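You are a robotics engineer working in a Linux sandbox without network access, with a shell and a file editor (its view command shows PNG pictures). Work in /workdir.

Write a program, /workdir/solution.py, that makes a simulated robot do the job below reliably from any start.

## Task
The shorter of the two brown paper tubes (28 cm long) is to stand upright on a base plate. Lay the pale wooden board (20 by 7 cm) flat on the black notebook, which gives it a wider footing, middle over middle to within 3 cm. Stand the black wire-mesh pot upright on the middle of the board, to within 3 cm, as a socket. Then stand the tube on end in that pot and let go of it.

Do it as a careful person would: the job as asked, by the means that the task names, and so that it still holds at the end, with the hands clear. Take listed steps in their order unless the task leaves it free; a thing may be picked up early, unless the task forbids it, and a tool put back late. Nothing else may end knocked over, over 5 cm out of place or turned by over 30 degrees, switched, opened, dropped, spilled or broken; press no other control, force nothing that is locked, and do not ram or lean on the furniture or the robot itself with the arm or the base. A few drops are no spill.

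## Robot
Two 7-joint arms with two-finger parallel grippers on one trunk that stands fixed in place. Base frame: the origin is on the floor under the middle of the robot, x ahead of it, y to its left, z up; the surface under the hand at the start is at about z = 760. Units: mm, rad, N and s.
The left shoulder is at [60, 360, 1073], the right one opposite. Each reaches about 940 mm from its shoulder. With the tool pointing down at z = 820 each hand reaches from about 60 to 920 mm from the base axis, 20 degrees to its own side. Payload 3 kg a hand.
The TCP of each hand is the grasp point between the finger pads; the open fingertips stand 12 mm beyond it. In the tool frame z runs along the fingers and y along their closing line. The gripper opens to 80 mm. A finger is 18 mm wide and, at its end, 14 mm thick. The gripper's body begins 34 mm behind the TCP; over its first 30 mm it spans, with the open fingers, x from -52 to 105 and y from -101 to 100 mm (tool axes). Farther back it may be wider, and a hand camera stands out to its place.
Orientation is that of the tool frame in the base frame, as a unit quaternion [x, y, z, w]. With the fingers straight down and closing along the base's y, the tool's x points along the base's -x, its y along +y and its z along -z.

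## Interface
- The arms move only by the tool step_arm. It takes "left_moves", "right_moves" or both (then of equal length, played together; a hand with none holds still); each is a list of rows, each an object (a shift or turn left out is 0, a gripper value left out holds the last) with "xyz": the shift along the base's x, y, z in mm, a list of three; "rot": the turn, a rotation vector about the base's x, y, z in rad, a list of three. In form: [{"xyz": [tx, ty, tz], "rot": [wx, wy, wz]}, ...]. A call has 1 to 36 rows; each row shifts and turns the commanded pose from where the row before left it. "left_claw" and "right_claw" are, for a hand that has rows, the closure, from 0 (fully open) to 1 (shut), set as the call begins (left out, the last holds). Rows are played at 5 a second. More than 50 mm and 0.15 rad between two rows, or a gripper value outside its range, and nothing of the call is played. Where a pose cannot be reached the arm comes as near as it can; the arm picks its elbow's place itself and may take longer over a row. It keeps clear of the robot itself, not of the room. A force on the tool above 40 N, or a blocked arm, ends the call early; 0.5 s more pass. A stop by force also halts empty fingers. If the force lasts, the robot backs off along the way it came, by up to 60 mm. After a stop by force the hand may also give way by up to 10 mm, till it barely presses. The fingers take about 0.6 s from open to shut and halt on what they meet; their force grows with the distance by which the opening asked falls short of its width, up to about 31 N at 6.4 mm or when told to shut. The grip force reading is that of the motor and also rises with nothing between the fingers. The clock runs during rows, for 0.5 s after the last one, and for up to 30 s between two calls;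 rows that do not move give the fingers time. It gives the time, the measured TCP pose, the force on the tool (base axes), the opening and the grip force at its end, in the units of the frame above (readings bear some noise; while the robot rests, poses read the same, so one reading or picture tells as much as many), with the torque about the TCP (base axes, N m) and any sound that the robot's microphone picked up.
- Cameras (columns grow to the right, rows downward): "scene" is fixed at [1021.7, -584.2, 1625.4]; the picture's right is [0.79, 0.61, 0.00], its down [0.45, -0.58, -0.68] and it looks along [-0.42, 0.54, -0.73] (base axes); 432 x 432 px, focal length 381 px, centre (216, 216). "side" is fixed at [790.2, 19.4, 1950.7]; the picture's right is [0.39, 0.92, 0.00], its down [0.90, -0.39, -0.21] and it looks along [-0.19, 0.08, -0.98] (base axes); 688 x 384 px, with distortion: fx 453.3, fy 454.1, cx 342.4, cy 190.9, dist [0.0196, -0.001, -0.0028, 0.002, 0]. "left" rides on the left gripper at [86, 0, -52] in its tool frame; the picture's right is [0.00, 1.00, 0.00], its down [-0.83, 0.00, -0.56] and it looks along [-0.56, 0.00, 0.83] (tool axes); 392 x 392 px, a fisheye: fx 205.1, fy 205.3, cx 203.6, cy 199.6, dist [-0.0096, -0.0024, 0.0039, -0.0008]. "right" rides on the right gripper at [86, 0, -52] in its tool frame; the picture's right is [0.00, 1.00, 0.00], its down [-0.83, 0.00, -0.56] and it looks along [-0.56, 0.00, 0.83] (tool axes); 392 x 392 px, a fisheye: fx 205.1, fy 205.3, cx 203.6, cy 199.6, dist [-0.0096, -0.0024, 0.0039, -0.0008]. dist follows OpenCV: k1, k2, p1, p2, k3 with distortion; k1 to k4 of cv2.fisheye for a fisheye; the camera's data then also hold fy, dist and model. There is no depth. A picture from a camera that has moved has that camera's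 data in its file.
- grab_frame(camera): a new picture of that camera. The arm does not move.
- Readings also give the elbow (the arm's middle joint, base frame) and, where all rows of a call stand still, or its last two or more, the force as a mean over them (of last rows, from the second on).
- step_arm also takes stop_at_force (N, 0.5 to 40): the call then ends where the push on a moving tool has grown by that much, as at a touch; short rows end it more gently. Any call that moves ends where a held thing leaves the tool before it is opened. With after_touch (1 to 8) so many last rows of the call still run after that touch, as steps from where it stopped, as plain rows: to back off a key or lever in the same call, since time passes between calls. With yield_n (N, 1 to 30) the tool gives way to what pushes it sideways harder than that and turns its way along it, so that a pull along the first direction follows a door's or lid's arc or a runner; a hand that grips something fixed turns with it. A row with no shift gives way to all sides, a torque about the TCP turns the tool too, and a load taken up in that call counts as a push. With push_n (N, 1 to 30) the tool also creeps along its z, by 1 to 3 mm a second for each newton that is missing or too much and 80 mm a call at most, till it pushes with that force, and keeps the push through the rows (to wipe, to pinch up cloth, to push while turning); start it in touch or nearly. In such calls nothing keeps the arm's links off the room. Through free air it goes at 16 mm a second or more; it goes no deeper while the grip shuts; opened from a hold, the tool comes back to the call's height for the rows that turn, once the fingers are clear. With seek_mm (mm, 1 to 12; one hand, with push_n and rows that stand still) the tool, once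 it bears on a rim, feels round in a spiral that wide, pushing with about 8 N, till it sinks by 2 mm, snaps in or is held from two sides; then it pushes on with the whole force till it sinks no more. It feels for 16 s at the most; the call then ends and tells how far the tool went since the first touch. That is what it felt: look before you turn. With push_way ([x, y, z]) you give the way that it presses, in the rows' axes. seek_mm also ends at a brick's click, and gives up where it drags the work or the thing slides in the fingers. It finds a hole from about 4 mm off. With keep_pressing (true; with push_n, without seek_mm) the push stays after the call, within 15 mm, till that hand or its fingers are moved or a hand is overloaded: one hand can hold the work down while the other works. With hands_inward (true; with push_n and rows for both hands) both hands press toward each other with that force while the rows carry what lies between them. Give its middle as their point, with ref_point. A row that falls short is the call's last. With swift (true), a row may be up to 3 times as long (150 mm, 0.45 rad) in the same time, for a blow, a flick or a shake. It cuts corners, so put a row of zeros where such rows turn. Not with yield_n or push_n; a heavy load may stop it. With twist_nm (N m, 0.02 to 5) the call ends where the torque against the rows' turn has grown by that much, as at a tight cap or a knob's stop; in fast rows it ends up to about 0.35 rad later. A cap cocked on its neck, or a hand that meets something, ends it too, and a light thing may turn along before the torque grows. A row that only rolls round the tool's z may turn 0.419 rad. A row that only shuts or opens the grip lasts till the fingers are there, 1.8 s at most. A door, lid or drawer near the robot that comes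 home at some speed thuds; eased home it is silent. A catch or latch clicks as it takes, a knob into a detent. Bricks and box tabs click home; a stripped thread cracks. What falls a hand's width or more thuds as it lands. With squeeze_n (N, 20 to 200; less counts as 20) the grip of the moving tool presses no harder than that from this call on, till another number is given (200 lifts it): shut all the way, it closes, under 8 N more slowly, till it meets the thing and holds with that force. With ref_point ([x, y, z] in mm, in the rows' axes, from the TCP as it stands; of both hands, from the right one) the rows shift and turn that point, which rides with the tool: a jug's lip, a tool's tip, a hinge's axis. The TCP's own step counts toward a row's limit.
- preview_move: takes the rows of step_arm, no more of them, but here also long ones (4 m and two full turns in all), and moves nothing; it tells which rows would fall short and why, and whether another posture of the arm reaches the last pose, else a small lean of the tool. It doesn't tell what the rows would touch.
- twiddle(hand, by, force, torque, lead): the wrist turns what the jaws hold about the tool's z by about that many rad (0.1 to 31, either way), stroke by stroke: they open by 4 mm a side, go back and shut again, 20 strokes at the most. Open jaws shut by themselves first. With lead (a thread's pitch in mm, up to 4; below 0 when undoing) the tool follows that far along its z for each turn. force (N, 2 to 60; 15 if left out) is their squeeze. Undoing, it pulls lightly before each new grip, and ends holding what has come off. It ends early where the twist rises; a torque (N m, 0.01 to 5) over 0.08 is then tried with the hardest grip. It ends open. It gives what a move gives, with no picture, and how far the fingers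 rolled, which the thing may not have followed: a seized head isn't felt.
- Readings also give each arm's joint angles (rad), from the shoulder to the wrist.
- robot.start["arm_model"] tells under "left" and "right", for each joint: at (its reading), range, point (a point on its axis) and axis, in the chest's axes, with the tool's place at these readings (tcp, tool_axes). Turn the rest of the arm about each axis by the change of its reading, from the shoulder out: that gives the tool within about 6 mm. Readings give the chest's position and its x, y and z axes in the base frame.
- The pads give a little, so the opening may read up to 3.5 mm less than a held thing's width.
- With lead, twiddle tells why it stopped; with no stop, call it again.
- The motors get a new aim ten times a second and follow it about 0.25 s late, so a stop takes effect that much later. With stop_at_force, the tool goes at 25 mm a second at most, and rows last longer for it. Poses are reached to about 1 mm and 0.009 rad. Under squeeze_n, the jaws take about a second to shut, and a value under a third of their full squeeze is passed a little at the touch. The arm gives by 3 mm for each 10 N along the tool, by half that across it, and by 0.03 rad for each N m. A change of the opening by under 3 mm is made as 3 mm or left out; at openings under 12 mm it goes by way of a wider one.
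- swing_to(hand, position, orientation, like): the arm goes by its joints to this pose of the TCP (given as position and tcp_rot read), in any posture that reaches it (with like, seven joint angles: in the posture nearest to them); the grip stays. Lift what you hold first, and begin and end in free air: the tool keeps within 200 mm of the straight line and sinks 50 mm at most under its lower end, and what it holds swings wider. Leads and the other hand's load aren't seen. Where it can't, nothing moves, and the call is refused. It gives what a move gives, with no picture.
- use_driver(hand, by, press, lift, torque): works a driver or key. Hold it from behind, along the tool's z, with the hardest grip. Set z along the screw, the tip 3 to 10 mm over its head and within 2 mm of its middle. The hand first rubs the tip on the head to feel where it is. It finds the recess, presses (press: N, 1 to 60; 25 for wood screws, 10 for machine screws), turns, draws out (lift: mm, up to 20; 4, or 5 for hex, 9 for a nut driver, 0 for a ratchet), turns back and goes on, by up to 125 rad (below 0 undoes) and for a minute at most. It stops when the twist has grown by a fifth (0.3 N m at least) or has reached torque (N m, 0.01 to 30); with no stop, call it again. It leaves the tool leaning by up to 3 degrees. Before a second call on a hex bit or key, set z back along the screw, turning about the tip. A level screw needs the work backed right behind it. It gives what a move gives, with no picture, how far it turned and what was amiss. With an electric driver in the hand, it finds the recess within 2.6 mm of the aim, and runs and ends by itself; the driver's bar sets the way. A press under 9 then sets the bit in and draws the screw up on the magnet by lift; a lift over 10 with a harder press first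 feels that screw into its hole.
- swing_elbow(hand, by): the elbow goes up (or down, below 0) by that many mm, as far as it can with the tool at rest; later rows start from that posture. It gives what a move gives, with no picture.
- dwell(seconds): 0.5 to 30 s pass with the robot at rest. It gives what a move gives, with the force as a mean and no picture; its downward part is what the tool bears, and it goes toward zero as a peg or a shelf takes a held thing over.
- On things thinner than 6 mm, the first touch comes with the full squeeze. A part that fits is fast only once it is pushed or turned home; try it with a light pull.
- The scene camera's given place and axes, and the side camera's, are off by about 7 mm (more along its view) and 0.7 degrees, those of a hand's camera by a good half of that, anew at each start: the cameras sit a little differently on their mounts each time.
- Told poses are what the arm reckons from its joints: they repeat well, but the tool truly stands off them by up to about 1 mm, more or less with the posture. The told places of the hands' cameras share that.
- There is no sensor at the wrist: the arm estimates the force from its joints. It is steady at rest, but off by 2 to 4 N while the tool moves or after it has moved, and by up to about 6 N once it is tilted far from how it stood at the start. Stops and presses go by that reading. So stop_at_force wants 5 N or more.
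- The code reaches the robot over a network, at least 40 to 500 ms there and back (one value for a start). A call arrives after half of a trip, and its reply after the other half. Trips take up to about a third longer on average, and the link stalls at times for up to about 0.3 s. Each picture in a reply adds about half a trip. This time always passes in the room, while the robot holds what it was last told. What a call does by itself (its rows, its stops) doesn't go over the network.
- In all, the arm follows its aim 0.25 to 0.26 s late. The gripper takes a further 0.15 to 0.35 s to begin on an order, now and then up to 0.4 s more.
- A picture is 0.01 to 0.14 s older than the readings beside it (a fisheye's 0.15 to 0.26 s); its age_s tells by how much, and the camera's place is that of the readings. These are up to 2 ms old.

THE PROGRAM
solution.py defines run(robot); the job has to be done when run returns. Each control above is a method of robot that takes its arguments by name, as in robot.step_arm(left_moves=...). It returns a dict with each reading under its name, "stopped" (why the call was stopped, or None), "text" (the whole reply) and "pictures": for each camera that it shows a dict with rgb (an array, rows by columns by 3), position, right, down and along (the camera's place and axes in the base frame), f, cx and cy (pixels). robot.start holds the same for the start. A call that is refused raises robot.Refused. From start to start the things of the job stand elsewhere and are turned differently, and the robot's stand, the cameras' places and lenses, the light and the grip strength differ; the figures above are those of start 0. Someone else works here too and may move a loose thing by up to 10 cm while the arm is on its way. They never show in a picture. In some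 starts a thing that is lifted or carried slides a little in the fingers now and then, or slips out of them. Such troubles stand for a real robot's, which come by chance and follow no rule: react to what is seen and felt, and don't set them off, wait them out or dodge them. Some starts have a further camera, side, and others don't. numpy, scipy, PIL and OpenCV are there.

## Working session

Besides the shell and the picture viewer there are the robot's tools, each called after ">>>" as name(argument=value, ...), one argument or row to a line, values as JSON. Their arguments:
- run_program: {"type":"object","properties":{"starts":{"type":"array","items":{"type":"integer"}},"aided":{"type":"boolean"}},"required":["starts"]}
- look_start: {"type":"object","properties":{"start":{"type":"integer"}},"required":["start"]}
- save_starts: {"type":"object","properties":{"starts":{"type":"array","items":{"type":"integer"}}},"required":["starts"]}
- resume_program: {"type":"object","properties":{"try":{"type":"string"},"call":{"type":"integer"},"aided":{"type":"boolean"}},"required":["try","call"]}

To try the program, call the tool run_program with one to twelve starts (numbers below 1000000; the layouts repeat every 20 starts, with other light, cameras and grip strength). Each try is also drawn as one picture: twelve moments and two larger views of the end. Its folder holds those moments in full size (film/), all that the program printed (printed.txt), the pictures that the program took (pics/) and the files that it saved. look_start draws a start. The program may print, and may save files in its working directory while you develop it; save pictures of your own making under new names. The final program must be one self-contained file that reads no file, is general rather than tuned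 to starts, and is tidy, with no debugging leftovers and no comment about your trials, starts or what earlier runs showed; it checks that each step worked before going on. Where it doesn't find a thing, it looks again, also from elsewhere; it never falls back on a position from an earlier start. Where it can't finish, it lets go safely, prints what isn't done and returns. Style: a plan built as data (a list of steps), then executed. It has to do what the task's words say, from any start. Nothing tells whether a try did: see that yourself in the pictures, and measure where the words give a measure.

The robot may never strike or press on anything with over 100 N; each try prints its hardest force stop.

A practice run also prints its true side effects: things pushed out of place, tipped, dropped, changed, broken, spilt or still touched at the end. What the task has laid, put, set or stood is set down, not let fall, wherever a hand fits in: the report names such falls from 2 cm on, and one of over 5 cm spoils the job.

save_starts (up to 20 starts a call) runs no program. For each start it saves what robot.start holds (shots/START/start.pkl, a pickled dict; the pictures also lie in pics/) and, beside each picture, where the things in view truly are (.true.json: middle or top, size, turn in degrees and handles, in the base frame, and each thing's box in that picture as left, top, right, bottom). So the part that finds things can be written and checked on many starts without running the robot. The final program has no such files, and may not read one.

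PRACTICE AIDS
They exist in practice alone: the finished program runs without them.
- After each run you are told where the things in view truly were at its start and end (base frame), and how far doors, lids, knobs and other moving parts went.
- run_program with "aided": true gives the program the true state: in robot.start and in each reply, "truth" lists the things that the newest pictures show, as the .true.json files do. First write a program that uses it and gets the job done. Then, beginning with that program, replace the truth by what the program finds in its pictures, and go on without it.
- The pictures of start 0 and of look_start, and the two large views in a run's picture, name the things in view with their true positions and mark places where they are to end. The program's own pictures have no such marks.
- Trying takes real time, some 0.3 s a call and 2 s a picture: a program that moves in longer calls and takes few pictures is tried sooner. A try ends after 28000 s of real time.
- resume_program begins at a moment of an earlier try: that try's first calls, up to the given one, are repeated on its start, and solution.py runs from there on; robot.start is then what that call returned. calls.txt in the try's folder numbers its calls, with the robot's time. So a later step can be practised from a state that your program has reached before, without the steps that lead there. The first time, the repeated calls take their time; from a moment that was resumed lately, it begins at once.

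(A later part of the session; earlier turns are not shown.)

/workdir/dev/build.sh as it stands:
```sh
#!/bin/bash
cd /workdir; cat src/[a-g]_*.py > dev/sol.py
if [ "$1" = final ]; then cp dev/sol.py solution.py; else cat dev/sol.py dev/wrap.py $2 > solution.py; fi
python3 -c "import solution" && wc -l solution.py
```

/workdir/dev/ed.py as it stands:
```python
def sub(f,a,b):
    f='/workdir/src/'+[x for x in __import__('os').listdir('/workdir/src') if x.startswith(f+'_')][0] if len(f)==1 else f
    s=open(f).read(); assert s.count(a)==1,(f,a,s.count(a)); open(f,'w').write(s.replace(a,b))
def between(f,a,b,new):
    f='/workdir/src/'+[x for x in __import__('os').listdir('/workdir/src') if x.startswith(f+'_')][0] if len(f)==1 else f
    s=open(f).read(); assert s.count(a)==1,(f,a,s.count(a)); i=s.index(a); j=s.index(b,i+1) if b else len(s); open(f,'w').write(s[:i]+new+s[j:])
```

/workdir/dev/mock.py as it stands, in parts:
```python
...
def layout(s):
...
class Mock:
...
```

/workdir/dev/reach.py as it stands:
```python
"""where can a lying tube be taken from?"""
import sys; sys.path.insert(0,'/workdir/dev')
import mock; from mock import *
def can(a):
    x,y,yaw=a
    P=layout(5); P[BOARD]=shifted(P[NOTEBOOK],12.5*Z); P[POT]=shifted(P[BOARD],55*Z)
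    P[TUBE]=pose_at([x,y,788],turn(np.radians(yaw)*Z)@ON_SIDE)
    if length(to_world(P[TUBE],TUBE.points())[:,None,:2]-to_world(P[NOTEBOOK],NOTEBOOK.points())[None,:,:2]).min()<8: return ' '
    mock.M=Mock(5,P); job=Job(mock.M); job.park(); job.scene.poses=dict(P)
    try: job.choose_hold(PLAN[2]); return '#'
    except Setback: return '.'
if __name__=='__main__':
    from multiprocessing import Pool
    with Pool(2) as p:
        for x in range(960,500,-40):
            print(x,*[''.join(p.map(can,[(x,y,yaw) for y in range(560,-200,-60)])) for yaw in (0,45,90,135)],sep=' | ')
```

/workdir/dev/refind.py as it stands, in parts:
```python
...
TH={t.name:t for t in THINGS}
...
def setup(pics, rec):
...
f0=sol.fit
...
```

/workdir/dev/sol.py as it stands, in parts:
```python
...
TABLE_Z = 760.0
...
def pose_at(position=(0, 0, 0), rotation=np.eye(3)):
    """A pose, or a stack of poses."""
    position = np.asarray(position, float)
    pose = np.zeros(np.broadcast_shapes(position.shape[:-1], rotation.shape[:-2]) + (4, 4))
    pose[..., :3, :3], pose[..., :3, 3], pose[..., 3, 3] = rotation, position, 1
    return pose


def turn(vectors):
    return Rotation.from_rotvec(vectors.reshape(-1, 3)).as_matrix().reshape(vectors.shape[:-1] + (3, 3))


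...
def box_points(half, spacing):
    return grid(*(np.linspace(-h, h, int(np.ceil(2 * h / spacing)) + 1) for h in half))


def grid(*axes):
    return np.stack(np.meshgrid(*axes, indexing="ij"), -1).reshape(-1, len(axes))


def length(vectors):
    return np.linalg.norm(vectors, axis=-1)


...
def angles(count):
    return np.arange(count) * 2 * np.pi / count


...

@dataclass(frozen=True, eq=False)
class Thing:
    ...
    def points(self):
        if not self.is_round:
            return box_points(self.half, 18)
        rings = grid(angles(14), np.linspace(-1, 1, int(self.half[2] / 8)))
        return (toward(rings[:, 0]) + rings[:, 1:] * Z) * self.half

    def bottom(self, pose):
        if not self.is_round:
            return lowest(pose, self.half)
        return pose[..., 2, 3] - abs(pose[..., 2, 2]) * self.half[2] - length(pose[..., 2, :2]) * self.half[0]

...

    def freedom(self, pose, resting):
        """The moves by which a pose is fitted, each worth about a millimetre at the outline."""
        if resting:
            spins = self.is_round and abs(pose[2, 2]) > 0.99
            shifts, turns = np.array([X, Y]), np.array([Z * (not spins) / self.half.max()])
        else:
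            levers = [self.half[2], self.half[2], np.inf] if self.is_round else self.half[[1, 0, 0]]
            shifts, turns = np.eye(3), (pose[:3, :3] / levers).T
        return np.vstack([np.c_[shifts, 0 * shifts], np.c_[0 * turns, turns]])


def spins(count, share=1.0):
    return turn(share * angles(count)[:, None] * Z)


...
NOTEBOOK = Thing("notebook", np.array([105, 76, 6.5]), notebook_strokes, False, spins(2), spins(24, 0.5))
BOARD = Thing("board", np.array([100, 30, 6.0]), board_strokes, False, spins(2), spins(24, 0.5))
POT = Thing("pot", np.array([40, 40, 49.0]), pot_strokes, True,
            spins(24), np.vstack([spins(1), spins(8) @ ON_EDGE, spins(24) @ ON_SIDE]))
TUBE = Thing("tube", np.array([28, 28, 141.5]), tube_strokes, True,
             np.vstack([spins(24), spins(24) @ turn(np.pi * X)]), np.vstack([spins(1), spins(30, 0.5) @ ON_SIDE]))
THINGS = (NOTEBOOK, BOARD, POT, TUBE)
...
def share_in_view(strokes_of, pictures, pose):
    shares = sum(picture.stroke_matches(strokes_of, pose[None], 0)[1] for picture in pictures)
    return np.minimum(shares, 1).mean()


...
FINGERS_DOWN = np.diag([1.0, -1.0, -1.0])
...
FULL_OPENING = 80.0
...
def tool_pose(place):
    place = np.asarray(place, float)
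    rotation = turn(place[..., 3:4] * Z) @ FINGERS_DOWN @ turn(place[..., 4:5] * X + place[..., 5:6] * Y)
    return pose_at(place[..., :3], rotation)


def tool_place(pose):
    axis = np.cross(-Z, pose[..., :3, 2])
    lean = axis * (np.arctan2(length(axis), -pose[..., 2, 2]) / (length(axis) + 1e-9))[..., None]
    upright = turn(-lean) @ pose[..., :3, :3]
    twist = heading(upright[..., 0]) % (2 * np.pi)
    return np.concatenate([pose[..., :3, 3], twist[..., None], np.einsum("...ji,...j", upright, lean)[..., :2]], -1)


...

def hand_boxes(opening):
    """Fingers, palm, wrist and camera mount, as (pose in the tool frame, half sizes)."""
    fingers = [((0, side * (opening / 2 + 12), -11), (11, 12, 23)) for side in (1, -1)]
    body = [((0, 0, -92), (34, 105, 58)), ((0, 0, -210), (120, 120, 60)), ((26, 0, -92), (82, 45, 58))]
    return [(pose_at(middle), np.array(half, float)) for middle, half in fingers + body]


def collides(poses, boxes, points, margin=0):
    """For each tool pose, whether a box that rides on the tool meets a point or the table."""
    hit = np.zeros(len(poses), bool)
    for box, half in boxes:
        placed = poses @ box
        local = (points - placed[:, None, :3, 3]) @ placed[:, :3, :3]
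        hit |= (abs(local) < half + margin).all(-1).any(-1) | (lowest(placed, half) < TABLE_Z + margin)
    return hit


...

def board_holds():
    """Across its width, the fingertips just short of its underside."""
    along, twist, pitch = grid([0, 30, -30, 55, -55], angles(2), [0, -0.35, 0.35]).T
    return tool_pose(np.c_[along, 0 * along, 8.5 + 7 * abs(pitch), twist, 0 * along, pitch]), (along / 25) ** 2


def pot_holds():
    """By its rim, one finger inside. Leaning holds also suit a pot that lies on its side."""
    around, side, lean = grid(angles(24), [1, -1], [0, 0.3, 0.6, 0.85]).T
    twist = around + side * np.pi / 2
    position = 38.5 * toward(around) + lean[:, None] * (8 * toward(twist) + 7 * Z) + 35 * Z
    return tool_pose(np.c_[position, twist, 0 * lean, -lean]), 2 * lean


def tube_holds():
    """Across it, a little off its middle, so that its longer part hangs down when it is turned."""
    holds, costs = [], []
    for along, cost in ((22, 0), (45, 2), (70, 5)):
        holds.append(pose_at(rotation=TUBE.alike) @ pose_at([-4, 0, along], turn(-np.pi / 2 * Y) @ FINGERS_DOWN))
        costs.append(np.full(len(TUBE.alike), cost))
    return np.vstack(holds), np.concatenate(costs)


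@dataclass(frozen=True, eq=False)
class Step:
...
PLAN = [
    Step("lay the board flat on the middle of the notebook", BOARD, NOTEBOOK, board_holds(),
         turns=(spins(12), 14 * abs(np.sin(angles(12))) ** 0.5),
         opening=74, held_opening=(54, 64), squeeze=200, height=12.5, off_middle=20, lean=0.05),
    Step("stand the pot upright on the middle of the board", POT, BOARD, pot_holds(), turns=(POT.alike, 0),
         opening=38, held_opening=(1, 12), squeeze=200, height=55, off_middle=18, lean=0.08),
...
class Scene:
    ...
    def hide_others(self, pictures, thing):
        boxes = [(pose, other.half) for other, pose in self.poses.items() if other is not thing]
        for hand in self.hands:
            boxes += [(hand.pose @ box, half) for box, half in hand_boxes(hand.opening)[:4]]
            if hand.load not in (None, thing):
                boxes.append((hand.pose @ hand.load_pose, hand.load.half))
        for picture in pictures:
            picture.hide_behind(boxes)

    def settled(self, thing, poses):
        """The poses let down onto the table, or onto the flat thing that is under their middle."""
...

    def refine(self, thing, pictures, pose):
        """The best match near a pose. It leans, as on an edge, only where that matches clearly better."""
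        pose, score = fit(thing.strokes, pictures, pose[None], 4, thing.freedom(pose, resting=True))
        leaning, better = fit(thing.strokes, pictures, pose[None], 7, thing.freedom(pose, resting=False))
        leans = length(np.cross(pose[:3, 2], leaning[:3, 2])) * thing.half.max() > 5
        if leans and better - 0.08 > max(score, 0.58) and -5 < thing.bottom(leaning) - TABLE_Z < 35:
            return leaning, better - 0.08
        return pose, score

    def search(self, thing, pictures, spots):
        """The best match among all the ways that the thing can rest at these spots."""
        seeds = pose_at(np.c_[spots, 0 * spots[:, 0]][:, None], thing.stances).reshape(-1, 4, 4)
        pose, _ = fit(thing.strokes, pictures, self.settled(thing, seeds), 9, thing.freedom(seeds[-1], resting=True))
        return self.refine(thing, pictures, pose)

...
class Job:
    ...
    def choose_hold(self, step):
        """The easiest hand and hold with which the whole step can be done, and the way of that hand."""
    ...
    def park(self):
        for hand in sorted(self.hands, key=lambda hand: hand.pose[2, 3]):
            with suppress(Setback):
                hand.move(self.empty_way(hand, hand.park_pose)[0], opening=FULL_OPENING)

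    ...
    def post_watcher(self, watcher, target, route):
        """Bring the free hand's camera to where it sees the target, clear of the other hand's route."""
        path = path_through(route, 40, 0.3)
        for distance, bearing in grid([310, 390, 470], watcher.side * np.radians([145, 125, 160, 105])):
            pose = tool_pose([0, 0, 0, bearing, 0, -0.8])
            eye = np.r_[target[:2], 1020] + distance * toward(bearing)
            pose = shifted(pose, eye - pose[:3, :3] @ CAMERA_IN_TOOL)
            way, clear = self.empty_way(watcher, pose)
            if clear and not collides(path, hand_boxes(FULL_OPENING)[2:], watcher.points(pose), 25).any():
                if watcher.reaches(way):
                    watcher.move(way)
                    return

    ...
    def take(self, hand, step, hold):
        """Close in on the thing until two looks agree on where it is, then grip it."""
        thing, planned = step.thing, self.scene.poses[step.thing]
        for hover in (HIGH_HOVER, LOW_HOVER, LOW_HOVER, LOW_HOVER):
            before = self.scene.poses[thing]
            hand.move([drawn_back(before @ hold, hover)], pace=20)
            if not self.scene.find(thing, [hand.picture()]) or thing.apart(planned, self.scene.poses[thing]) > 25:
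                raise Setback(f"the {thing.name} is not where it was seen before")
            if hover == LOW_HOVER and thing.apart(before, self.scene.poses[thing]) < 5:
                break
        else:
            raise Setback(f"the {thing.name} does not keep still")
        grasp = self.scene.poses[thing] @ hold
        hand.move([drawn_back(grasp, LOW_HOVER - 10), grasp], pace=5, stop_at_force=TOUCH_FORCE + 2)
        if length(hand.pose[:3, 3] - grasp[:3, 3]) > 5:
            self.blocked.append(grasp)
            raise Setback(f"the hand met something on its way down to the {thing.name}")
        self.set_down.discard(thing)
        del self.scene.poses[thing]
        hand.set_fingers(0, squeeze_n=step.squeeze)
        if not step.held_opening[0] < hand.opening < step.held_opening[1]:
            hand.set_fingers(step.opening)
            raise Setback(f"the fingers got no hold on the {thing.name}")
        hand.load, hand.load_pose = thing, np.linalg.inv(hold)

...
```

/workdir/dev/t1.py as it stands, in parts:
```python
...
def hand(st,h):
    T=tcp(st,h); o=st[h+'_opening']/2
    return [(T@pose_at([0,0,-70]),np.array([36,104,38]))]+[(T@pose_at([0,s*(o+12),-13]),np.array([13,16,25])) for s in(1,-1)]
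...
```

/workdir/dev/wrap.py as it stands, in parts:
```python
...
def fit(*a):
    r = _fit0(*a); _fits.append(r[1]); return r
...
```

>>> run_program(
  starts=[41,43,44,46,49,52],
  aided=true,
)

```text
start 41: the program ran to its end; ended at 404 s after 199 calls; force stops 0; side effects: none; picture: runs/021_start41/film.png
truly, at the start (base frame, mm): scrap board middle [763.0, -301.0, 766.0], turned 90.0 degrees; notebook middle [705.0, 12.0, 766.0], turned -41.0 degrees; pen pot middle [780.0, 360.0, 809.0], turned 25.0 degrees; short kraft paper roll middle [790.0, 190.0, 788.0], turned -180.0 degrees
truly, at the end (base frame, mm): scrap board middle [709.0, 11.0, 779.0], turned 48.0 degrees; notebook middle [705.0, 12.0, 766.0], turned -41.0 degrees; pen pot middle [708.0, 10.0, 834.0], turned 30.0 degrees; short kraft paper roll middle [709.0, 10.0, 930.0], turned -138.0 degrees; glue stick cap middle [935.0, -350.0, 842.0], turned -70.0 degrees; bone folder middle [855.0, -315.0, 763.0], turned 96.0 degrees; glue nozzle cap middle [975.0, -230.0, 896.0], turned -110.0 degrees; glue stick middle [935.0, -350.0, 804.0], turned -70.0 degrees; spare slat middle [855.0, 470.0, 762.0], turned 91.0 degrees; spring clamp arm middle [917.0, -470.0, 773.0], turned to -0.0 degrees (shut 0.0, open 36.0); white glue bottle middle [975.0, -230.0, 823.0], turned -110.0 degrees; spring clamp middle [914.0, -501.0, 773.0], turned 2.0 degrees; stapler arm middle [885.0, -78.0, 801.0], turned to -0.0 degrees (shut 0.0, open 9.0)
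truly, parts that move: spring clamp arm turns from 0 (shut) to 36 (open) degrees: -0 at the start, -0 to -0 on the way, -0 at the end; stapler arm turns from 0 (shut) to 9 (open) degrees: -0 at the start, -0 to -0 on the way, -0 at the end; spring clamp arm turns from 0 (shut) to 36 (open) degrees: -0 at the start, -0 to -0 on the way, -0 at the end; spring clamp arm turns from 0 (shut) to 36 (open) degrees: -0 at the start, -0 to -0 on the way, -0 at the end; binder clip handle turns from 0 (shut) to 42 (open) degrees: -0 at the start, -0 to -0 on the way, -0 at the end; binder clip handle turns from 0 (shut) to 42 (open) degrees: -0 at the start, -0 to -0 on the way, -0 at the end; left glasses arm turns from 0 (shut) to 72 (open) degrees: 0 at the start, 0 to 0 on the way, 0 at the end; binder clip handle turns from 0 (shut) to 42 (open) degrees: -0 at the start, -0 to -0 on the way, -0 at the end
Setback: the board slipped out of the fingers.
Setback: the board slipped out of the fingers.
Setback: the tube slipped out of the fingers.
Setback: the tube is not where it was seen before.
Done.

start 43: the program ran to its end; ended at 339 s after 183 calls; force stops 0; side effects: none; picture: runs/021_start43/film.png
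truly, at the start (base frame, mm): scrap board middle [841.0, -358.0, 766.0], turned 90.0 degrees; notebook middle [782.0, -9.0, 766.0], turned 170.0 degrees; pen pot middle [711.0, 455.0, 809.0], turned 100.0 degrees; short kraft paper roll middle [840.0, 190.0, 788.0], turned -180.0 degrees
truly, at the end (base frame, mm): scrap board middle [782.0, -9.0, 779.0], turned 80.0 degrees; notebook middle [782.0, -9.0, 766.0], turned 170.0 degrees; pen pot middle [774.0, -8.0, 834.0], turned 90.0 degrees; short kraft paper roll middle [766.0, -9.0, 931.0], turned -89.0 degrees; bone folder middle [905.0, -315.0, 763.0], turned 96.0 degrees; glue stick cap middle [985.0, -350.0, 842.0], turned -70.0 degrees; spare slat middle [905.0, 470.0, 762.0], turned 91.0 degrees; glue nozzle cap middle [1025.0, -230.0, 896.0], turned -110.0 degrees; glue stick middle [985.0, -350.0, 804.0], turned -70.0 degrees
truly, parts that move: spring clamp arm turns from 0 (shut) to 36 (open) degrees: -0 at the start, -0 to -0 on the way, -0 at the end; spring clamp arm turns from 0 (shut) to 36 (open) degrees: -0 at the start, -0 to -0 on the way, -0 at the end; stapler arm turns from 0 (shut) to 9 (open) degrees: -0 at the start, -0 to -0 on the way, -0 at the end; binder clip handle turns from 0 (shut) to 42 (open) degrees: -0 at the start, -0 to -0 on the way, -0 at the end; binder clip handle turns from 0 (shut) to 42 (open) degrees: -0 at the start, -0 to -0 on the way, -0 at the end; spring clamp arm turns from 0 (shut) to 36 (open) degrees: -0 at the start, -0 to -0 on the way, -0 at the end; left glasses arm turns from 0 (shut) to 72 (open) degrees: 0 at the start, 0 to 0 on the way, 0 at the end; binder clip handle turns from 0 (shut) to 42 (open) degrees: -0 at the start, -0 to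 -0 on the way, -0 at the end
Setback: the board slipped out of the fingers.
Setback: the board slipped out of the fingers.
Setback: the board is not where it was seen before.
Setback: the board slipped out of the fingers.
Setback: the tube slipped out of the fingers.
Done.

start 44: the program ran to its end; ended at 328 s after 173 calls; force stops 0; side effects: scrap board was dropped, not set down; scrap board was let fall 5 cm into its place; picture: runs/021_start44/film.png
truly, at the start (base frame, mm): scrap board middle [841.0, -410.0, 766.0], turned 90.0 degrees; notebook middle [716.0, -106.0, 766.0], turned 140.0 degrees; pen pot middle [772.0, 280.0, 809.0], turned -119.0 degrees; short kraft paper roll middle [840.0, 140.0, 788.0], turned -180.0 degrees
truly, at the end (base frame, mm): scrap board middle [714.0, -109.0, 779.0], turned 50.0 degrees; notebook middle [716.0, -106.0, 766.0], turned 140.0 degrees; pen pot middle [714.0, -109.0, 834.0], turned -127.0 degrees; short kraft paper roll middle [717.0, -109.0, 930.0], turned 46.0 degrees; bone folder middle [905.0, -365.0, 763.0], turned 96.0 degrees; glue stick cap middle [985.0, -400.0, 842.0], turned -70.0 degrees; spare slat middle [905.0, 420.0, 762.0], turned 91.0 degrees; glue nozzle cap middle [1025.0, -280.0, 896.0], turned -110.0 degrees; glue stick middle [985.0, -400.0, 804.0], turned -70.0 degrees
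truly, parts that move: stapler arm turns from 0 (shut) to 9 (open) degrees: -0 at the start, -0 to -0 on the way, -0 at the end; spring clamp arm turns from 0 (shut) to 36 (open) degrees: -0 at the start, -0 to -0 on the way, -0 at the end; spring clamp arm turns from 0 (shut) to 36 (open) degrees: -0 at the start, -0 to -0 on the way, -0 at the end; binder clip handle turns from 0 (shut) to 42 (open) degrees: -0 at the start, -0 to -0 on the way, -0 at the end; binder clip handle turns from 0 (shut) to 42 (open) degrees: -0 at the start, -0 to -0 on the way, -0 at the end; left glasses arm turns from 0 (shut) to 72 (open) degrees: 0 at the start, 0 to 0 on the way, 0 at the end; binder clip handle turns from 0 (shut) to 42 (open) degrees: -0 at the start, -0 to -0 on the way, -0 at the end; spring clamp arm turns from 0 (shut) to 36 (open) degrees: -0 at the start, -0 to -0 on the way, -0 at the end
Setback: the board slipped out of the fingers.
Setback: the pot is not where it was seen before.
Setback: the tube slipped out of the fingers.
Done.

start 46: the program ran to its end; ended at 314 s after 184 calls; force stops 0; side effects: none; picture: runs/021_start46/film.png
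truly, at the start (base frame, mm): scrap board middle [670.0, -321.0, 766.0], turned 90.0 degrees; notebook middle [695.0, -68.0, 766.0], turned -153.0 degrees; pen pot middle [721.0, 297.0, 809.0], turned -62.0 degrees; short kraft paper roll middle [790.0, 190.0, 788.0], turned -180.0 degrees
truly, at the end (base frame, mm): scrap board middle [696.0, -71.0, 779.0], turned 117.0 degrees; notebook middle [695.0, -68.0, 766.0], turned -153.0 degrees; pen pot middle [693.0, -67.0, 834.0], turned -53.0 degrees; short kraft paper roll middle [693.0, -65.0, 930.0], turned -146.0 degrees; glue stick cap middle [935.0, -350.0, 842.0], turned -70.0 degrees; bone folder middle [855.0, -315.0, 763.0], turned 96.0 degrees; glue nozzle cap middle [975.0, -230.0, 896.0], turned -110.0 degrees; glue stick middle [935.0, -350.0, 804.0], turned -70.0 degrees; spare slat middle [855.0, 470.0, 762.0], turned 91.0 degrees; spring clamp arm middle [917.0, -470.0, 773.0], turned to -0.0 degrees (shut 0.0, open 36.0); white glue bottle middle [975.0, -230.0, 823.0], turned -110.0 degrees; spring clamp middle [914.0, -501.0, 773.0], turned 2.0 degrees; stapler arm middle [885.0, -78.0, 801.0], turned to -0.0 degrees (shut 0.0, open 9.0)
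truly, parts that move: spring clamp arm turns from 0 (shut) to 36 (open) degrees: -0 at the start, -0 to -0 on the way, -0 at the end; stapler arm turns from 0 (shut) to 9 (open) degrees: -0 at the start, -0 to -0 on the way, -0 at the end; spring clamp arm turns from 0 (shut) to 36 (open) degrees: -0 at the start, -0 to -0 on the way, -0 at the end; spring clamp arm turns from 0 (shut) to 36 (open) degrees: -0 at the start, -0 to -0 on the way, -0 at the end; binder clip handle turns from 0 (shut) to 42 (open) degrees: -0 at the start, -0 to -0 on the way, -0 at the end; binder clip handle turns from 0 (shut) to 42 (open) degrees: -0 at the start, -0 to -0 on the way, -0 at the end; binder clip handle turns from 0 (shut) to 42 (open) degrees: -0 at the start, -0 to -0 on the way, -0 at the end; left glasses arm turns from 0 (shut) to 72 (open) degrees: 0 at the start, 0 to 0 on the way, 0 at the end
Setback: the board slipped out of the fingers.
Setback: the board slipped out of the fingers.
Setback: the board slipped out of the fingers.
Setback: the tube slipped out of the fingers.
Done.

start 49: the program ran to its end; ended at 95 s after 61 calls; force stops 0; side effects: scrap board doesn't lie flat; scrap board was let fall 4 cm into its place; picture: runs/021_start49/film.png
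truly, at the start (base frame, mm): scrap board middle [662.0, -243.0, 766.0], turned 90.0 degrees; notebook middle [723.0, 28.0, 766.0], turned -119.0 degrees; pen pot middle [680.0, 361.0, 809.0], turned -13.0 degrees; short kraft paper roll middle [864.0, 254.0, 788.0], turned -6.0 degrees
truly, at the end (base frame, mm): scrap board middle [711.0, -66.0, 776.0], turned -30.0 degrees; notebook middle [723.0, 28.0, 766.0], turned -119.0 degrees; pen pot middle [680.0, 361.0, 809.0], turned -13.0 degrees; short kraft paper roll middle [864.0, 254.0, 788.0], turned -6.0 degrees; bone folder middle [905.0, -315.0, 763.0], turned 96.0 degrees; glue stick cap middle [985.0, -350.0, 842.0], turned -70.0 degrees; spare slat middle [905.0, 470.0, 762.0], turned 91.0 degrees; glue nozzle cap middle [1025.0, -230.0, 896.0], turned -110.0 degrees; glue stick middle [985.0, -350.0, 804.0], turned -70.0 degrees
truly, parts that move: stapler arm turns from 0 (shut) to 9 (open) degrees: -0 at the start, -0 to -0 on the way, -0 at the end; spring clamp arm turns from 0 (shut) to 36 (open) degrees: -0 at the start, -0 to -0 on the way, -0 at the end; spring clamp arm turns from 0 (shut) to 36 (open) degrees: -0 at the start, -0 to -0 on the way, -0 at the end; binder clip handle turns from 0 (shut) to 42 (open) degrees: -0 at the start, -0 to -0 on the way, -0 at the end; binder clip handle turns from 0 (shut) to 42 (open) degrees: -0 at the start, -0 to -0 on the way, -0 at the end
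Setback: the board slipped out of the fingers.
Setback: neither hand has a free way to take and place the board.
Setback: neither hand has a free way to take and place the board.
Setback: neither hand has a free way to take and place the board.
Setback: neither hand has a free way to take and place the board.
Setback: neither hand has a free way to take and place the board.
Setback: neither hand has a free way to take and place the board.
Setback: neither hand has a free way to take and place the board.
Setback: neither hand has a free way to take and place the board.
Not done: lay the board flat on the middle of the notebook.
Not done: stand the pot upright on the middle of the board.
Not done: stand the tube on end in the pot.

start 52: the program ran to its end; ended at 291 s after 163 calls; force stops 0; side effects: none; picture: runs/021_start52/film.png
truly, at the start (base frame, mm): scrap board middle [692.0, -329.0, 766.0], turned 90.0 degrees; notebook middle [618.0, 16.0, 766.0], turned 161.0 degrees; pen pot middle [700.0, 436.0, 809.0], turned -125.0 degrees; short kraft paper roll middle [740.0, 190.0, 788.0], turned -180.0 degrees; glue nozzle cap middle [925.0, -230.0, 896.0], turned -110.0 degrees; stapler arm middle [835.0, -78.0, 801.0], turned to -0.0 degrees (shut 0.0, open 9.0); glue stick cap middle [885.0, -350.0, 842.0], turned -70.0 degrees; stapler middle [835.0, -80.0, 776.0], turned 98.0 degrees; white glue bottle middle [925.0, -230.0, 823.0], turned -110.0 degrees
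truly, at the end (base frame, mm): scrap board middle [615.0, 18.0, 779.0], turned 72.0 degrees; notebook middle [618.0, 16.0, 766.0], turned 161.0 degrees; pen pot middle [614.0, 16.0, 834.0], turned -125.0 degrees; short kraft paper roll middle [615.0, 24.0, 930.0], turned 87.0 degrees; glue stick cap middle [885.0, -350.0, 842.0], turned -70.0 degrees; glue nozzle cap middle [925.0, -230.0, 896.0], turned -110.0 degrees; bone folder middle [805.0, -315.0, 763.0], turned 96.0 degrees; glue stick middle [885.0, -350.0, 804.0], turned -70.0 degrees; spare slat middle [805.0, 470.0, 762.0], turned 91.0 degrees; spring clamp arm middle [867.0, -470.0, 773.0], turned to -0.0 degrees (shut 0.0, open 36.0); white glue bottle middle [925.0, -230.0, 823.0], turned -110.0 degrees; spring clamp middle [864.0, -501.0, 773.0], turned 2.0 degrees; stapler arm middle [835.0, -78.0, 801.0], turned to -0.0 degrees (shut 0.0, open 9.0); bamboo skewer middle [924.0, 460.0, 761.0], turned 90.0 degrees; spring clamp arm middle [841.0, -589.0, 773.0], turned to -0.0 degrees (shut 0.0, open 36.0); bamboo skewer middle [939.0, 441.0, 761.0], turned 89.0 degrees
truly, parts that move: stapler arm turns from 0 (shut) to 9 (open) degrees: -0 at the start, -0 to -0 on the way, -0 at the end; spring clamp arm turns from 0 (shut) to 36 (open) degrees: -0 at the start, -0 to -0 on the way, -0 at the end; spring clamp arm turns from 0 (shut) to 36 (open) degrees: -0 at the start, -0 to -0 on the way, -0 at the end; binder clip handle turns from 0 (shut) to 42 (open) degrees: -0 at the start, -0 to -0 on the way, -0 at the end; binder clip handle turns from 0 (shut) to 42 (open) degrees: -0 at the start, -0 to -0 on the way, -0 at the end; left glasses arm turns from 0 (shut) to 72 (open) degrees: 0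 at the start, 0 to 0 on the way, 0 at the end; binder clip handle turns from 0 (shut) to 42 (open) degrees: -0 at the start, -0 to -0 on the way, -0 at the end
Setback: the board is not where it was seen before.
Setback: the board slipped out of the fingers.
Setback: the tube slipped out of the fingers.
Done.
```

```bash
cd /workdir && for s in 44 49; do echo "== $s"; awk '/INJECT board/{f=1} /STEP stand the pot/{f=0} f' runs/021_start$s/res.txt | cut -c1-170 | grep -vE "mv .*\] *$|find (notebook|pot|tube)" | head -22; done; for s in 41 43 44 46 52; do echo "== $s";  awk '/INJECT tube/{f=1} f' runs/021_start$s/res.txt | cut -c1-170 | grep -E "roll\[|tube|find pot" | head -12; done
```

```text
== 44
  67.3 #34 INJECT board
  70.6 #35   mv r 5 [742, -176, 846] [229, 0, 0] op59.2/42 F [0, 2, 0]  board[742, -176, 837]y49t1
  72.8 #36   mv r 7 [719, -126, 847] [230, 0, 0] op79.9/0 F [0, 0, 2]  board[731, -153, 779]y50t0
  72.8 #36 SETBACK the board slipped out of the fingers
  82.7 #41 disc board [12, 13] 0.64 [0.64, 0.64, 0.68] [729, -154, 779] yaw 50 lean 0.0 err [-2.0, -0.7, 0.0]
  82.7 #43 STEP lay the board flat on the middle of the notebook
  97.0 #50 find board [16] True [0.91, 0.92] [731, -154, 779] yaw 50 lean 0.0 err [0.4, -1.0, 0.0]
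  99.5 #52 find board [17] True [0.88, 0.88] [731, -154, 779] yaw 50 lean 0.0 err [0.4, -0.6, 0.0]
 107.8 #56   mv r 6 [732, -154, 846] [230, 0, 0] op59.2/42 F [0, 0, 0]  board[732, -153, 838]y49t0
 107.8 #58 load board [18, 19] [0.74, 0.74] prior 0.75 kept [731, -154, 838] yaw 50 lean 0.4 err [-0.6, -0.8, 0.0]
 111.6 #60   mv r 7 [710, -107, 846] [230, 0, 0] op59.2/43 F [0, 0, 0]  board[710, -106, 838]y49t1
 111.6 #62 load board [20, 21] [0.74, 0.74] prior 0.74 kept [710, -107, 838] yaw 50 lean 0.3 err [0.3, 0.2, 0.0]
 114.9 #64   mv r 5 [713, -110, 847] [230, 0, 0] op59.2/43 F [-2, 0, 1]  board[713, -109, 839]y50t0
 114.9 #66 load board [22, 23] [0.75, 0.75] prior 0.77 kept [713, -110, 839] yaw 50 lean 0.3 err [-0.0, -0.8, 0.6]
 119.6 #68   mv r 12 [714, -110, 799] [230, 0, 0] op59.2/42 F [0, 0, 0]  board[714, -109, 790]y50t1
 122.0 #69   mv r 15 [714, -109, 788] [230, 0, 0] op59.2/44 F [-2, -1, 1] stopped in row 9 (right hand): TOUCH board[714, -109, 779]y50t0
 126.7 #73 find board [24, 25] True [0.8, 0.8] [715, -110, 779] yaw 50 lean 0.0 err [0.5, -0.9, 0.0]
 135.5 #77 find board [26, 27] True [0.61, 0.7] [715, -110, 779] yaw 50 lean 0.0 err [0.5, -0.9, 0.0]
== 49
  43.1 #22 INJECT board
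  47.4 #24   mv r 7 [691, -12, 846] [151, 0, 0] op79.9/0 F [0, 0, 0]  board[711, -66, 776]y-30t18
  47.4 #24 SETBACK the board slipped out of the fingers
  57.0 #29 disc board [8, 9] 0.71 [0.58, 0.58, 0.79] [709, -65, 774] yaw 150 lean 18.6 err [-2.2, 0.6, -2.4]
  57.0 #31 STEP lay the board flat on the middle of the notebook
  57.0 #31 SETBACK neither hand has a free way to take and place the board
  63.9 #35 find board [12, 13] True [0.79, 0.79] [709, -65, 774] yaw 150 lean 18.6 err [-2.5, 1.3, -2.4]
  63.9 #35 STEP lay the board flat on the middle of the notebook
  63.9 #35 SETBACK neither hand has a free way to take and place the board
  68.4 #39 find board [14, 15] True [0.79, 0.79] [709, -65, 774] yaw 150 lean 18.6 err [-2.0, 0.7, -2.4]
  68.4 #39 STEP lay the board flat on the middle of the notebook
  68.4 #39 SETBACK neither hand has a free way to take and place the board
  72.8 #43 find board [16, 17] True [0.78, 0.79] [709, -65, 774] yaw 150 lean 18.6 err [-1.9, 0.6, -2.4]
  72.8 #43 STEP lay the board flat on the middle of the notebook
  72.8 #43 SETBACK neither hand has a free way to take and place the board
  77.4 #47 find board [18, 19] True [0.78, 0.78] [709, -65, 774] yaw 150 lean 18.6 err [-2.5, 1.0, -2.4]
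  77.4 #47 STEP lay the board flat on the middle of the notebook
  77.4 #47 SETBACK neither hand has a free way to take and place the board
  82.0 #51 find board [20, 21] True [0.81, 0.8] [708, -66, 774] yaw 149 lean 18.6 err [-3.0, 0.0, -2.4]
  82.0 #51 STEP lay the board flat on the middle of the notebook
  82.0 #51 SETBACK neither hand has a free way to take and place the board
  86.5 #55 find board [22, 23] True [0.8, 0.79] [708, -66, 774] yaw 150 lean 18.6 err [-2.7, 0.3, -2.4]
== 41
 255.6 #133 INJECT tube
 259.3 #134   mv l 6 [709, 27, 1056] [274, 0, 90] op45.2/17 F [1, -6, 1]  roll[709, 11, 1036]y9t90
 261.6 #135   mv l 7 [709, 27, 1041] [274, 0, 90] op80.2/0 F [2, -5, 3]  roll[706, 8, 931]y-139t89
 261.6 #135 SETBACK the tube slipped out of the fingers
 264.3 #136   mv l 9 [702, 147, 1041] [274, 0, 90] op80.2/0 F [1, -4, 0]  roll[707, 10, 930]y-140t90
 275.3 #140 disc tube [44, 45] 0.57 [0.58, 0.57, 0.63] [707, 10, 926] yaw 0 lean 0.0 err [0.1, 0.3, -3.5]
 287.5 #146 disc tube [46, 47] 0.60 [0.61, 0.6, 0.71] [709, 8, 926] yaw 0 lean 0.0 err [1.6, -2.0, -3.5]
 299.3 #152 disc tube [48, 49] 0.63 [0.63, 0.63, 0.75] [709, 12, 926] yaw 0 lean 0.0 err [1.6, 1.9, -3.5]
 310.1 #158 find pot [50, 51] True [0.46, 0.47] [709, 10, 834] yaw 174 lean 0.0 err [1.5, 0.4, 0.0]
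 310.1 #158 STEP stand the tube on end in the pot
 325.0 #165 find tube [52] True [0.55, 0.81] [707, 17, 933] yaw -72 lean 4.1 err [0.3, 7.4, 2.9]
 327.9 #167 find tube [53] True [0.71, 0.8] [707, 9, 936] yaw -89 lean 7.5 err [-0.1, -1.5, 6.4]
== 43
 257.2 #147 INJECT tube
 261.9 #148   mv l 19 [738, 165, 934] [246, 0, 19] op45.6/18 F [-1, -1, 1]  roll[754, 203, 916]y-113t19
 264.0 #149   mv l 7 [737, 158, 969] [255, 0, 33] op79.6/0 F [-1, 0, 0]  roll[733, 186, 788]y-115t2
 264.0 #149 SETBACK the tube slipped out of the fingers
 266.5 #150   mv l 9 [755, 221, 1069] [255, 0, 33] op79.6/0 F [-1, 0, 0]  roll[733, 186, 788]y-115t0
 274.3 #154 disc tube [50, 51] 0.74 [0.76, 0.74, 0.75] [733, 184, 788] yaw 64 lean 90.0 err [0.1, -1.5, 0.0]
 274.3 #156 find pot [52, 53] True [0.69, 0.69] [781, -10, 834] yaw -2 lean 0.0 err [0.6, -0.6, 0.0]
 274.3 #156 STEP stand the tube on end in the pot
 289.3 #163 find tube [54] True [0.76, 0.85] [734, 188, 794] yaw 65 lean 87.0 err [1.0, 2.4, 6.3]
 291.6 #165 find tube [55] True [0.76, 0.82] [735, 191, 794] yaw 64 lean 87.0 err [2.5, 5.2, 6.3]
 305.7 #169   mv l 26 [695, 126, 1083] [290, 0, 90] op45.4/19 F [1, 1, 1]  roll[699, 115, 974]y66t90
 305.7 #170 find pot [56] True [0.76, 0.79] [781, -10, 834] yaw -2 lean 0.0 err [0.6, -0.6, 0.0]
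== 44
 241.4 #136 INJECT tube
 244.7 #137   mv l 7 [727, -70, 1108] [275, 0, 89] op45.5/18 F [-1, 0, 4]  roll[727, -74, 1063]y-96t90
 246.8 #138   mv l 7 [715, -104, 1108] [275, 0, 89] op79.9/0 F [-3, 1, 5]  roll[846, -316, 789]y-119t36
 246.8 #138 SETBACK the tube slipped out of the fingers
 249.5 #139   mv l 10 [705, 15, 1108] [275, 0, 89] op79.9/0 F [-1, 0, 5]  roll[846, -317, 789]y-119t34
 259.0 #143 disc tube [45, 46] 0.67 [0.66, 0.67, 0.69] [846, -317, 788] yaw 62 lean 90.0 err [0.3, 0.3, -1.0]
 259.0 #145 find pot [47, 48] True [0.48, 0.64, 0.49, 0.48, 0.64] [716, -111, 834] yaw -14 lean 0.0 err [2.1, -3.2, 0.0]
 259.0 #145 STEP stand the tube on end in the pot
 275.8 #152 find tube [49] True [0.62, 0.75] [846, -319, 788] yaw 62 lean 90.0 err [-0.3, -1.5, -1.0]
 278.3 #154 find tube [50] True [0.65, 0.8] [846, -320, 788] yaw 63 lean 90.0 err [-0.2, -2.8, -1.0]
 294.1 #158   mv r 36 [719, -248, 1033] [98, 4, 70] op45.9/18 F [0, 0, -2]  roll[719, -254, 1008]y91t72
 296.0 #159   mv r 6 [712, -234, 1082] [80, 0, 90] op45.5/18 F [-1, 2, -2]  roll[712, -231, 1057]y-47t91
== 46
 241.0 #148 INJECT tube
 244.9 #149   mv l 15 [692, 139, 910] [228, -1, 10] op45.8/16 F [0, 1, -2]  roll[708, 157, 899]y-132t17
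 246.9 #150   mv l 7 [689, 127, 943] [235, 0, 25] op79.8/0 F [0, 1, -1]  roll[700, 146, 788]y-130t0
 246.9 #150 SETBACK the tube slipped out of the fingers
 256.4 #155 disc tube [48, 49] 0.68 [0.68, 0.68, 0.68] [696, 146, 788] yaw 51 lean 90.0 err [-4.5, -0.1, 0.0]
 256.4 #157 find pot [50, 51] True [0.6, 0.65] [692, -68, 834] yaw -144 lean 0.0 err [-0.8, -0.8, 0.0]
 256.4 #157 STEP stand the tube on end in the pot
 270.0 #164 find tube [52] True [0.74, 0.77] [699, 144, 788] yaw 50 lean 90.0 err [-1.0, -2.3, 0.0]
 272.3 #166 find tube [53] True [0.68, 0.82] [698, 143, 788] yaw 51 lean 90.0 err [-1.6, -2.5, 0.0]
 284.6 #170   mv l 26 [638, 80, 1082] [267, 0, 90] op45.8/17 F [1, 4, 0]  roll[637, 68, 1048]y87t102
 284.6 #171 find pot [54] True [0.67, 0.64] [692, -68, 834] yaw -144 lean 0.0 err [-0.8, -0.8, 0.0]
 284.6 #171 load tube [54] [0.68, 0.66] prior 0.26 NEW 45.5 [637, 68, 1047] yaw -93 lean 12.0 err [0.4, -0.1, -1.3]
== 52
 208.5 #120 INJECT tube
 212.4 #122   mv l 7 [618, 112, 1089] [252, 0, 89] op80.1/0 F [-1, 3, -1]  roll[564, 300, 791]y118t150
 212.4 #122 SETBACK the tube slipped out of the fingers
 214.8 #123   mv l 9 [656, 226, 1091] [252, 0, 89] op80.1/0 F [-1, 2, 0]  roll[585, 311, 788]y118t104
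 218.6 #124   mv r 14 [650, -341, 1080] [180, -14, 0] op80.1/0 F [-1, 2, 0]  roll[582, 310, 788]y118t111
 224.0 #127 disc tube [39, 40] 0.76 [0.76, 0.76, 0.75] [581, 310, 788] yaw 118 lean 90.0 err [-1.1, 0.0, 0.0]
 224.0 #129 find pot [41, 42] True [0.65, 0.67] [613, 16, 834] yaw 0 lean 0.0 err [-0.3, -1.0, 0.0]
 224.0 #129 STEP stand the tube on end in the pot
 238.4 #136 find tube [43] True [0.67, 0.73] [581, 311, 788] yaw 119 lean 90.0 err [-0.8, 0.5, 0.0]
 240.8 #138 find tube [44] True [0.75, 0.81] [581, 311, 788] yaw 118 lean 90.0 err [-1.3, 0.5, 0.0]
 255.4 #142   mv l 36 [598, 134, 1073] [248, 0, 85] op45.5/18 F [1, 3, -2]  roll[597, 130, 1049]y-145t90
 256.4 #143   mv l 2 [600, 129, 1083] [252, 0, 90] op45.5/18 F [-1, 2, -2]  roll[598, 124, 1058]y72t88
```

```bash
cd /workdir && export OMP_NUM_THREADS=1 OPENBLAS_NUM_THREADS=1 && cat > /tmp/t2.py <<'E'
import sys,glob; sys.path.insert(0,'/workdir/dev')
from refind import *
def one(d):
    pics,finds=pickle.load(open(d+'/log2.pkl','rb')); out=[]
    for rec in finds:
        if rec[0]=='load' or rec[4] is None or rec[1]=='notebook': continue
        if len(rec[2])==2 and np.random.rand()<0.7: continue
        sc,hands,P,tr=setup(pics,rec); th=TH[rec[1]]
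        if tr is None or length(rec[4][:3,3]-tr['centre'])>20: continue
        sc.hide_others(P,th); p=rec[4]
        if share_in_view(th.strokes,P,p)<0.4: continue
        S=th.stances if th is not POT else np.delete(th.stances,range(1,9),0)
        ax=2 if th.is_round else 0
        k=abs(S[:,:,ax]@p[:3,ax]).argmax() if th is not POT else (S[:,:,ax]@p[:3,ax]).argmax()
        q=sc.settled(th,pose_at(p[:3,3],S[k])[None])[0]
        q,s=f0(th.strokes,P,q[None],6,th.freedom(q,True))
        _,lv=f0(th.strokes,P,q[None],5,np.vstack([np.eye(6)[:3],th.freedom(q,True)[2:]]))
        l,b=f0(th.strokes,P,q[None],7,th.freedom(q,False))
        ang=np.degrees(np.arcsin(min(1,length(np.cross(q[:3,2],l[:3,2])))))
        out.append((rec[1],len(P),round(float(s),2),round(float(lv),2),round(float(b),2),round(ang,1),round(tr['centre'][2]-q[2,3],1),tr['tilt'],d[5:],rec[2]))
    return out
from multiprocessing import Pool
with Pool(2) as p: R=sum(p.map(one,sorted(glob.glob('runs/02[01]_*'))+sorted(glob.glob('runs/019_start3[4-9]')),1),[])
pickle.dump(R,open('/tmp/R.pkl','wb'))
for n in ('board','pot','tube'):
    r=[x for x in R if x[0]==n]; print(n,len(r))
    for x in sorted([x for x in r if x[4]-x[2]>0.08 and x[5]*TH[n].half.max()/57>4],key=lambda x:x[3]-x[4])[:16]: print('  ',*x[1:])
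E
timeout 560 python3 /tmp/t2.py
```

```text
board 109
   1 0.64 0.63 0.93 5.5 10.0 5 021_start43 [21]
   1 0.69 0.68 0.9 6.8 11.0 7 021_start43 [10]
   1 0.7 0.69 0.9 5.3 10.0 5 021_start43 [20]
   1 0.69 0.71 0.9 6.5 11.0 6 021_start43 [16]
   2 0.55 0.63 0.79 18.2 10.0 18 021_start49 [14, 15]
   2 0.58 0.65 0.8 18.7 10.0 18 021_start49 [20, 21]
   2 0.67 0.67 0.8 5.7 10.0 5 021_start43 [18, 19]
pot 108
   1 0.41 0.42 0.71 16.7 9.0 17 019_start39 [43]
   1 0.5 0.56 0.64 12.6 9.0 17 019_start39 [44]
tube 76
   2 0.55 0.57 0.76 3.7 3.5 90 019_start39 [55, 56]
   2 0.54 0.58 0.71 4.0 3.5 90 019_start35 [24, 25]
   2 0.57 0.59 0.71 4.0 3.5 90 020_start42 [38, 39]
   1 0.51 0.75 0.83 2.7 3.5 90 021_start41 [57]
   2 0.55 0.67 0.75 4.2 3.5 90 021_start44 [53, 54]
   2 0.48 0.67 0.71 5.1 3.5 90 019_start36 [28, 29]
   1 0.76 0.85 0.87 1.9 0.0 179 020_start41 [30]
   1 0.75 0.83 0.85 3.0 0.0 0 021_start43 [54]
   1 0.72 0.82 0.83 2.7 0.0 0 021_start41 [40]
   1 0.5 0.72 0.69 2.6 3.5 90 021_start41 [56]
```

```bash
cd /workdir && python3 - <<'E'
import sys; sys.path.insert(0,'dev')
from ed import *
between('d',"def hand_boxes(opening):","def collides(",'''def hand_boxes(opening):
    """Fingertips, fingers, palm, wrist and camera mount, as (pose in the tool frame, half sizes)."""
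    tips = [((0, side * (opening / 2 + 7.5), 2), (11, 7.5, 10)) for side in (1, -1)]
    fingers = [((0, side * (opening / 2 + 13), -21), (11, 13, 13)) for side in (1, -1)]
    body = [((0, 0, -92), (34, 105, 58)), ((0, 0, -210), (120, 120, 60)), ((26, 0, -92), (82, 45, 58))]
    return [(pose_at(middle), np.array(half, float)) for middle, half in tips + fingers + body]


''')
sub('f',"hand_boxes(hand.opening)[:4]","hand_boxes(hand.opening)[:-1]")
sub('g',"hand_boxes(FULL_OPENING)[2:]","hand_boxes(FULL_OPENING)[-3:]")
sub('b',"return box_points(self.half, 18)","return box_points(self.half, 13)")
between('e',"def board_holds():","def pot_holds(",'''def board_holds():
    """Across its width, the fingertips just short of its underside. Rolled holds suit a board that lies on an edge."""
    along, twist, pitch, roll, higher = grid(
        [0, 30, -30, 55, -55], angles(2), [0, -0.35, 0.35], [0, 0.1, -0.1, 0.2, -0.2], [0, 3]).T
    height = 8.5 + 7 * abs(pitch) - 34 * abs(roll) + higher
    costs = (along / 25) ** 2 + 20 * abs(roll) + higher
    return tool_pose(np.c_[along, 0 * along, height, twist, roll, pitch]), costs


''')
between('e',"def tube_holds():","@dataclass",'''def tube_holds():
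    """Across it, a little off its middle, so that its longer part hangs down when it is turned."""
    holds, costs = [], []
    for along, cost in ((22, 0), (45, 2), (70, 5)):
        holds.append(pose_at(rotation=TUBE.alike) @ pose_at([-4, 0, along], turn(-np.pi / 2 * Y) @ FINGERS_DOWN))
        costs.append(np.full(len(TUBE.alike), cost))
    return np.vstack(holds), np.concatenate(costs)


''')
sub('b',"np.vstack([spins(24), spins(24) @ turn(np.pi * X)])","np.vstack([spins(32), spins(32) @ turn(np.pi * X)])")
sub('b','''    def freedom(self, pose, resting):''','''    def squared(self, pose):
        """Its pose in the tool frame, once the pads have lined up its sides."""
        if self.is_round:
            return pose
        return pose_at(pose[:3, 3], turn(np.cross(pose[:3, 1], Y * np.sign(pose[1, 1]))) @ pose[:3, :3])

    def freedom(self, pose, resting):''')
sub('g',"hand.load, hand.load_pose = thing, np.linalg.inv(hold)","hand.load, hand.load_pose = thing, thing.squared(np.linalg.inv(hold))")
between('f',"    def refine(","    def search(",'''    def refine(self, thing, pictures, pose):
        """The best match near a pose. It leans, as on an edge, only where that matches clearly better."""
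        pose, score = fit(thing.strokes, pictures, pose[None], 4, thing.freedom(pose, resting=True))
        leaning, better = fit(thing.strokes, pictures, pose[None], 7, thing.freedom(pose, resting=False))
        if better - 0.08 > max(score, 0.58) and -5 < thing.bottom(leaning) - TABLE_Z < 35:
            _, level = fit(thing.strokes, pictures, pose[None], 5, np.eye(6)[:3])
            if better - 0.08 > level:
                return leaning, better - 0.08
        return pose, score

''')
E
dev/build.sh dev dev/x_drop.py; export OMP_NUM_THREADS=1 OPENBLAS_NUM_THREADS=1; timeout 200 python3 dev/mock.py 0 100; timeout 300 python3 dev/reach.py | head -4
cat > /tmp/t3.py <<'E'
import sys; sys.path.insert(0,'/workdir/dev')
import mock; from mock import *
# board leaning on the notebook's long edge
for lay in (9,3,0):
  for side in (1,-1):
    o=[]
    for tilt in (12.6,14,16,18,20,22,24,25.5):
        P=layout(lay); t=np.radians(tilt); N=P[NOTEBOOK]
        foot=76+13/np.tan(t); c=np.array([15,side*(foot-30*np.cos(t)+6*np.sin(t)),-6.5+30*np.sin(t)+6*np.cos(t)])
        P[BOARD]=N@pose_at(c,turn(-side*t*X))
        mock.M=Mock(lay,P); job=Job(mock.M); job.park(); job.scene.poses=dict(P); t0=time.time()
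        try:
            h,hold,_,route=job.choose_hold(PLAN[0]); pl=tool_place(route[0]); o.append('%.0f/%.1f'%(abs(np.degrees(pl[4])),tool_place(hold)[2]))
        except Setback: o.append('--')
    print(lay,side,o,'%.1fs'%(time.time()-t0))
E
python3 /tmp/t3.py
```

```text
1103 solution.py
0 of 100 with setbacks; mean rows 509.44 cpu 0.8650000000000003
960 | ............. | ............. | ............. | .............
920 | ..####..    . | .#####....... | ............. | ..####...... 
880 | ########    # | ######     ## | #######.....# | #########    
840 | ########    # | ######      # | ##########.## | ########     
9 1 ['7/10.5', '9/10.5', '--', '--', '--', '--', '--', '--'] 0.3s
9 -1 ['7/10.5', '9/10.5', '--', '--', '--', '--', '--', '--'] 0.9s
3 1 ['--', '--', '--', '--', '--', '--', '--', '--'] 0.0s
3 -1 ['13/11.5', '9/10.5', '--', '--', '--', '--', '--', '--'] 1.4s
0 1 ['13/11.5', '9/10.5', '--', '--', '--', '--', '--', '--'] 0.4s
0 -1 ['13/11.5', '9/10.5', '--', '--', '--', '--', '--', '--'] 0.3s
```

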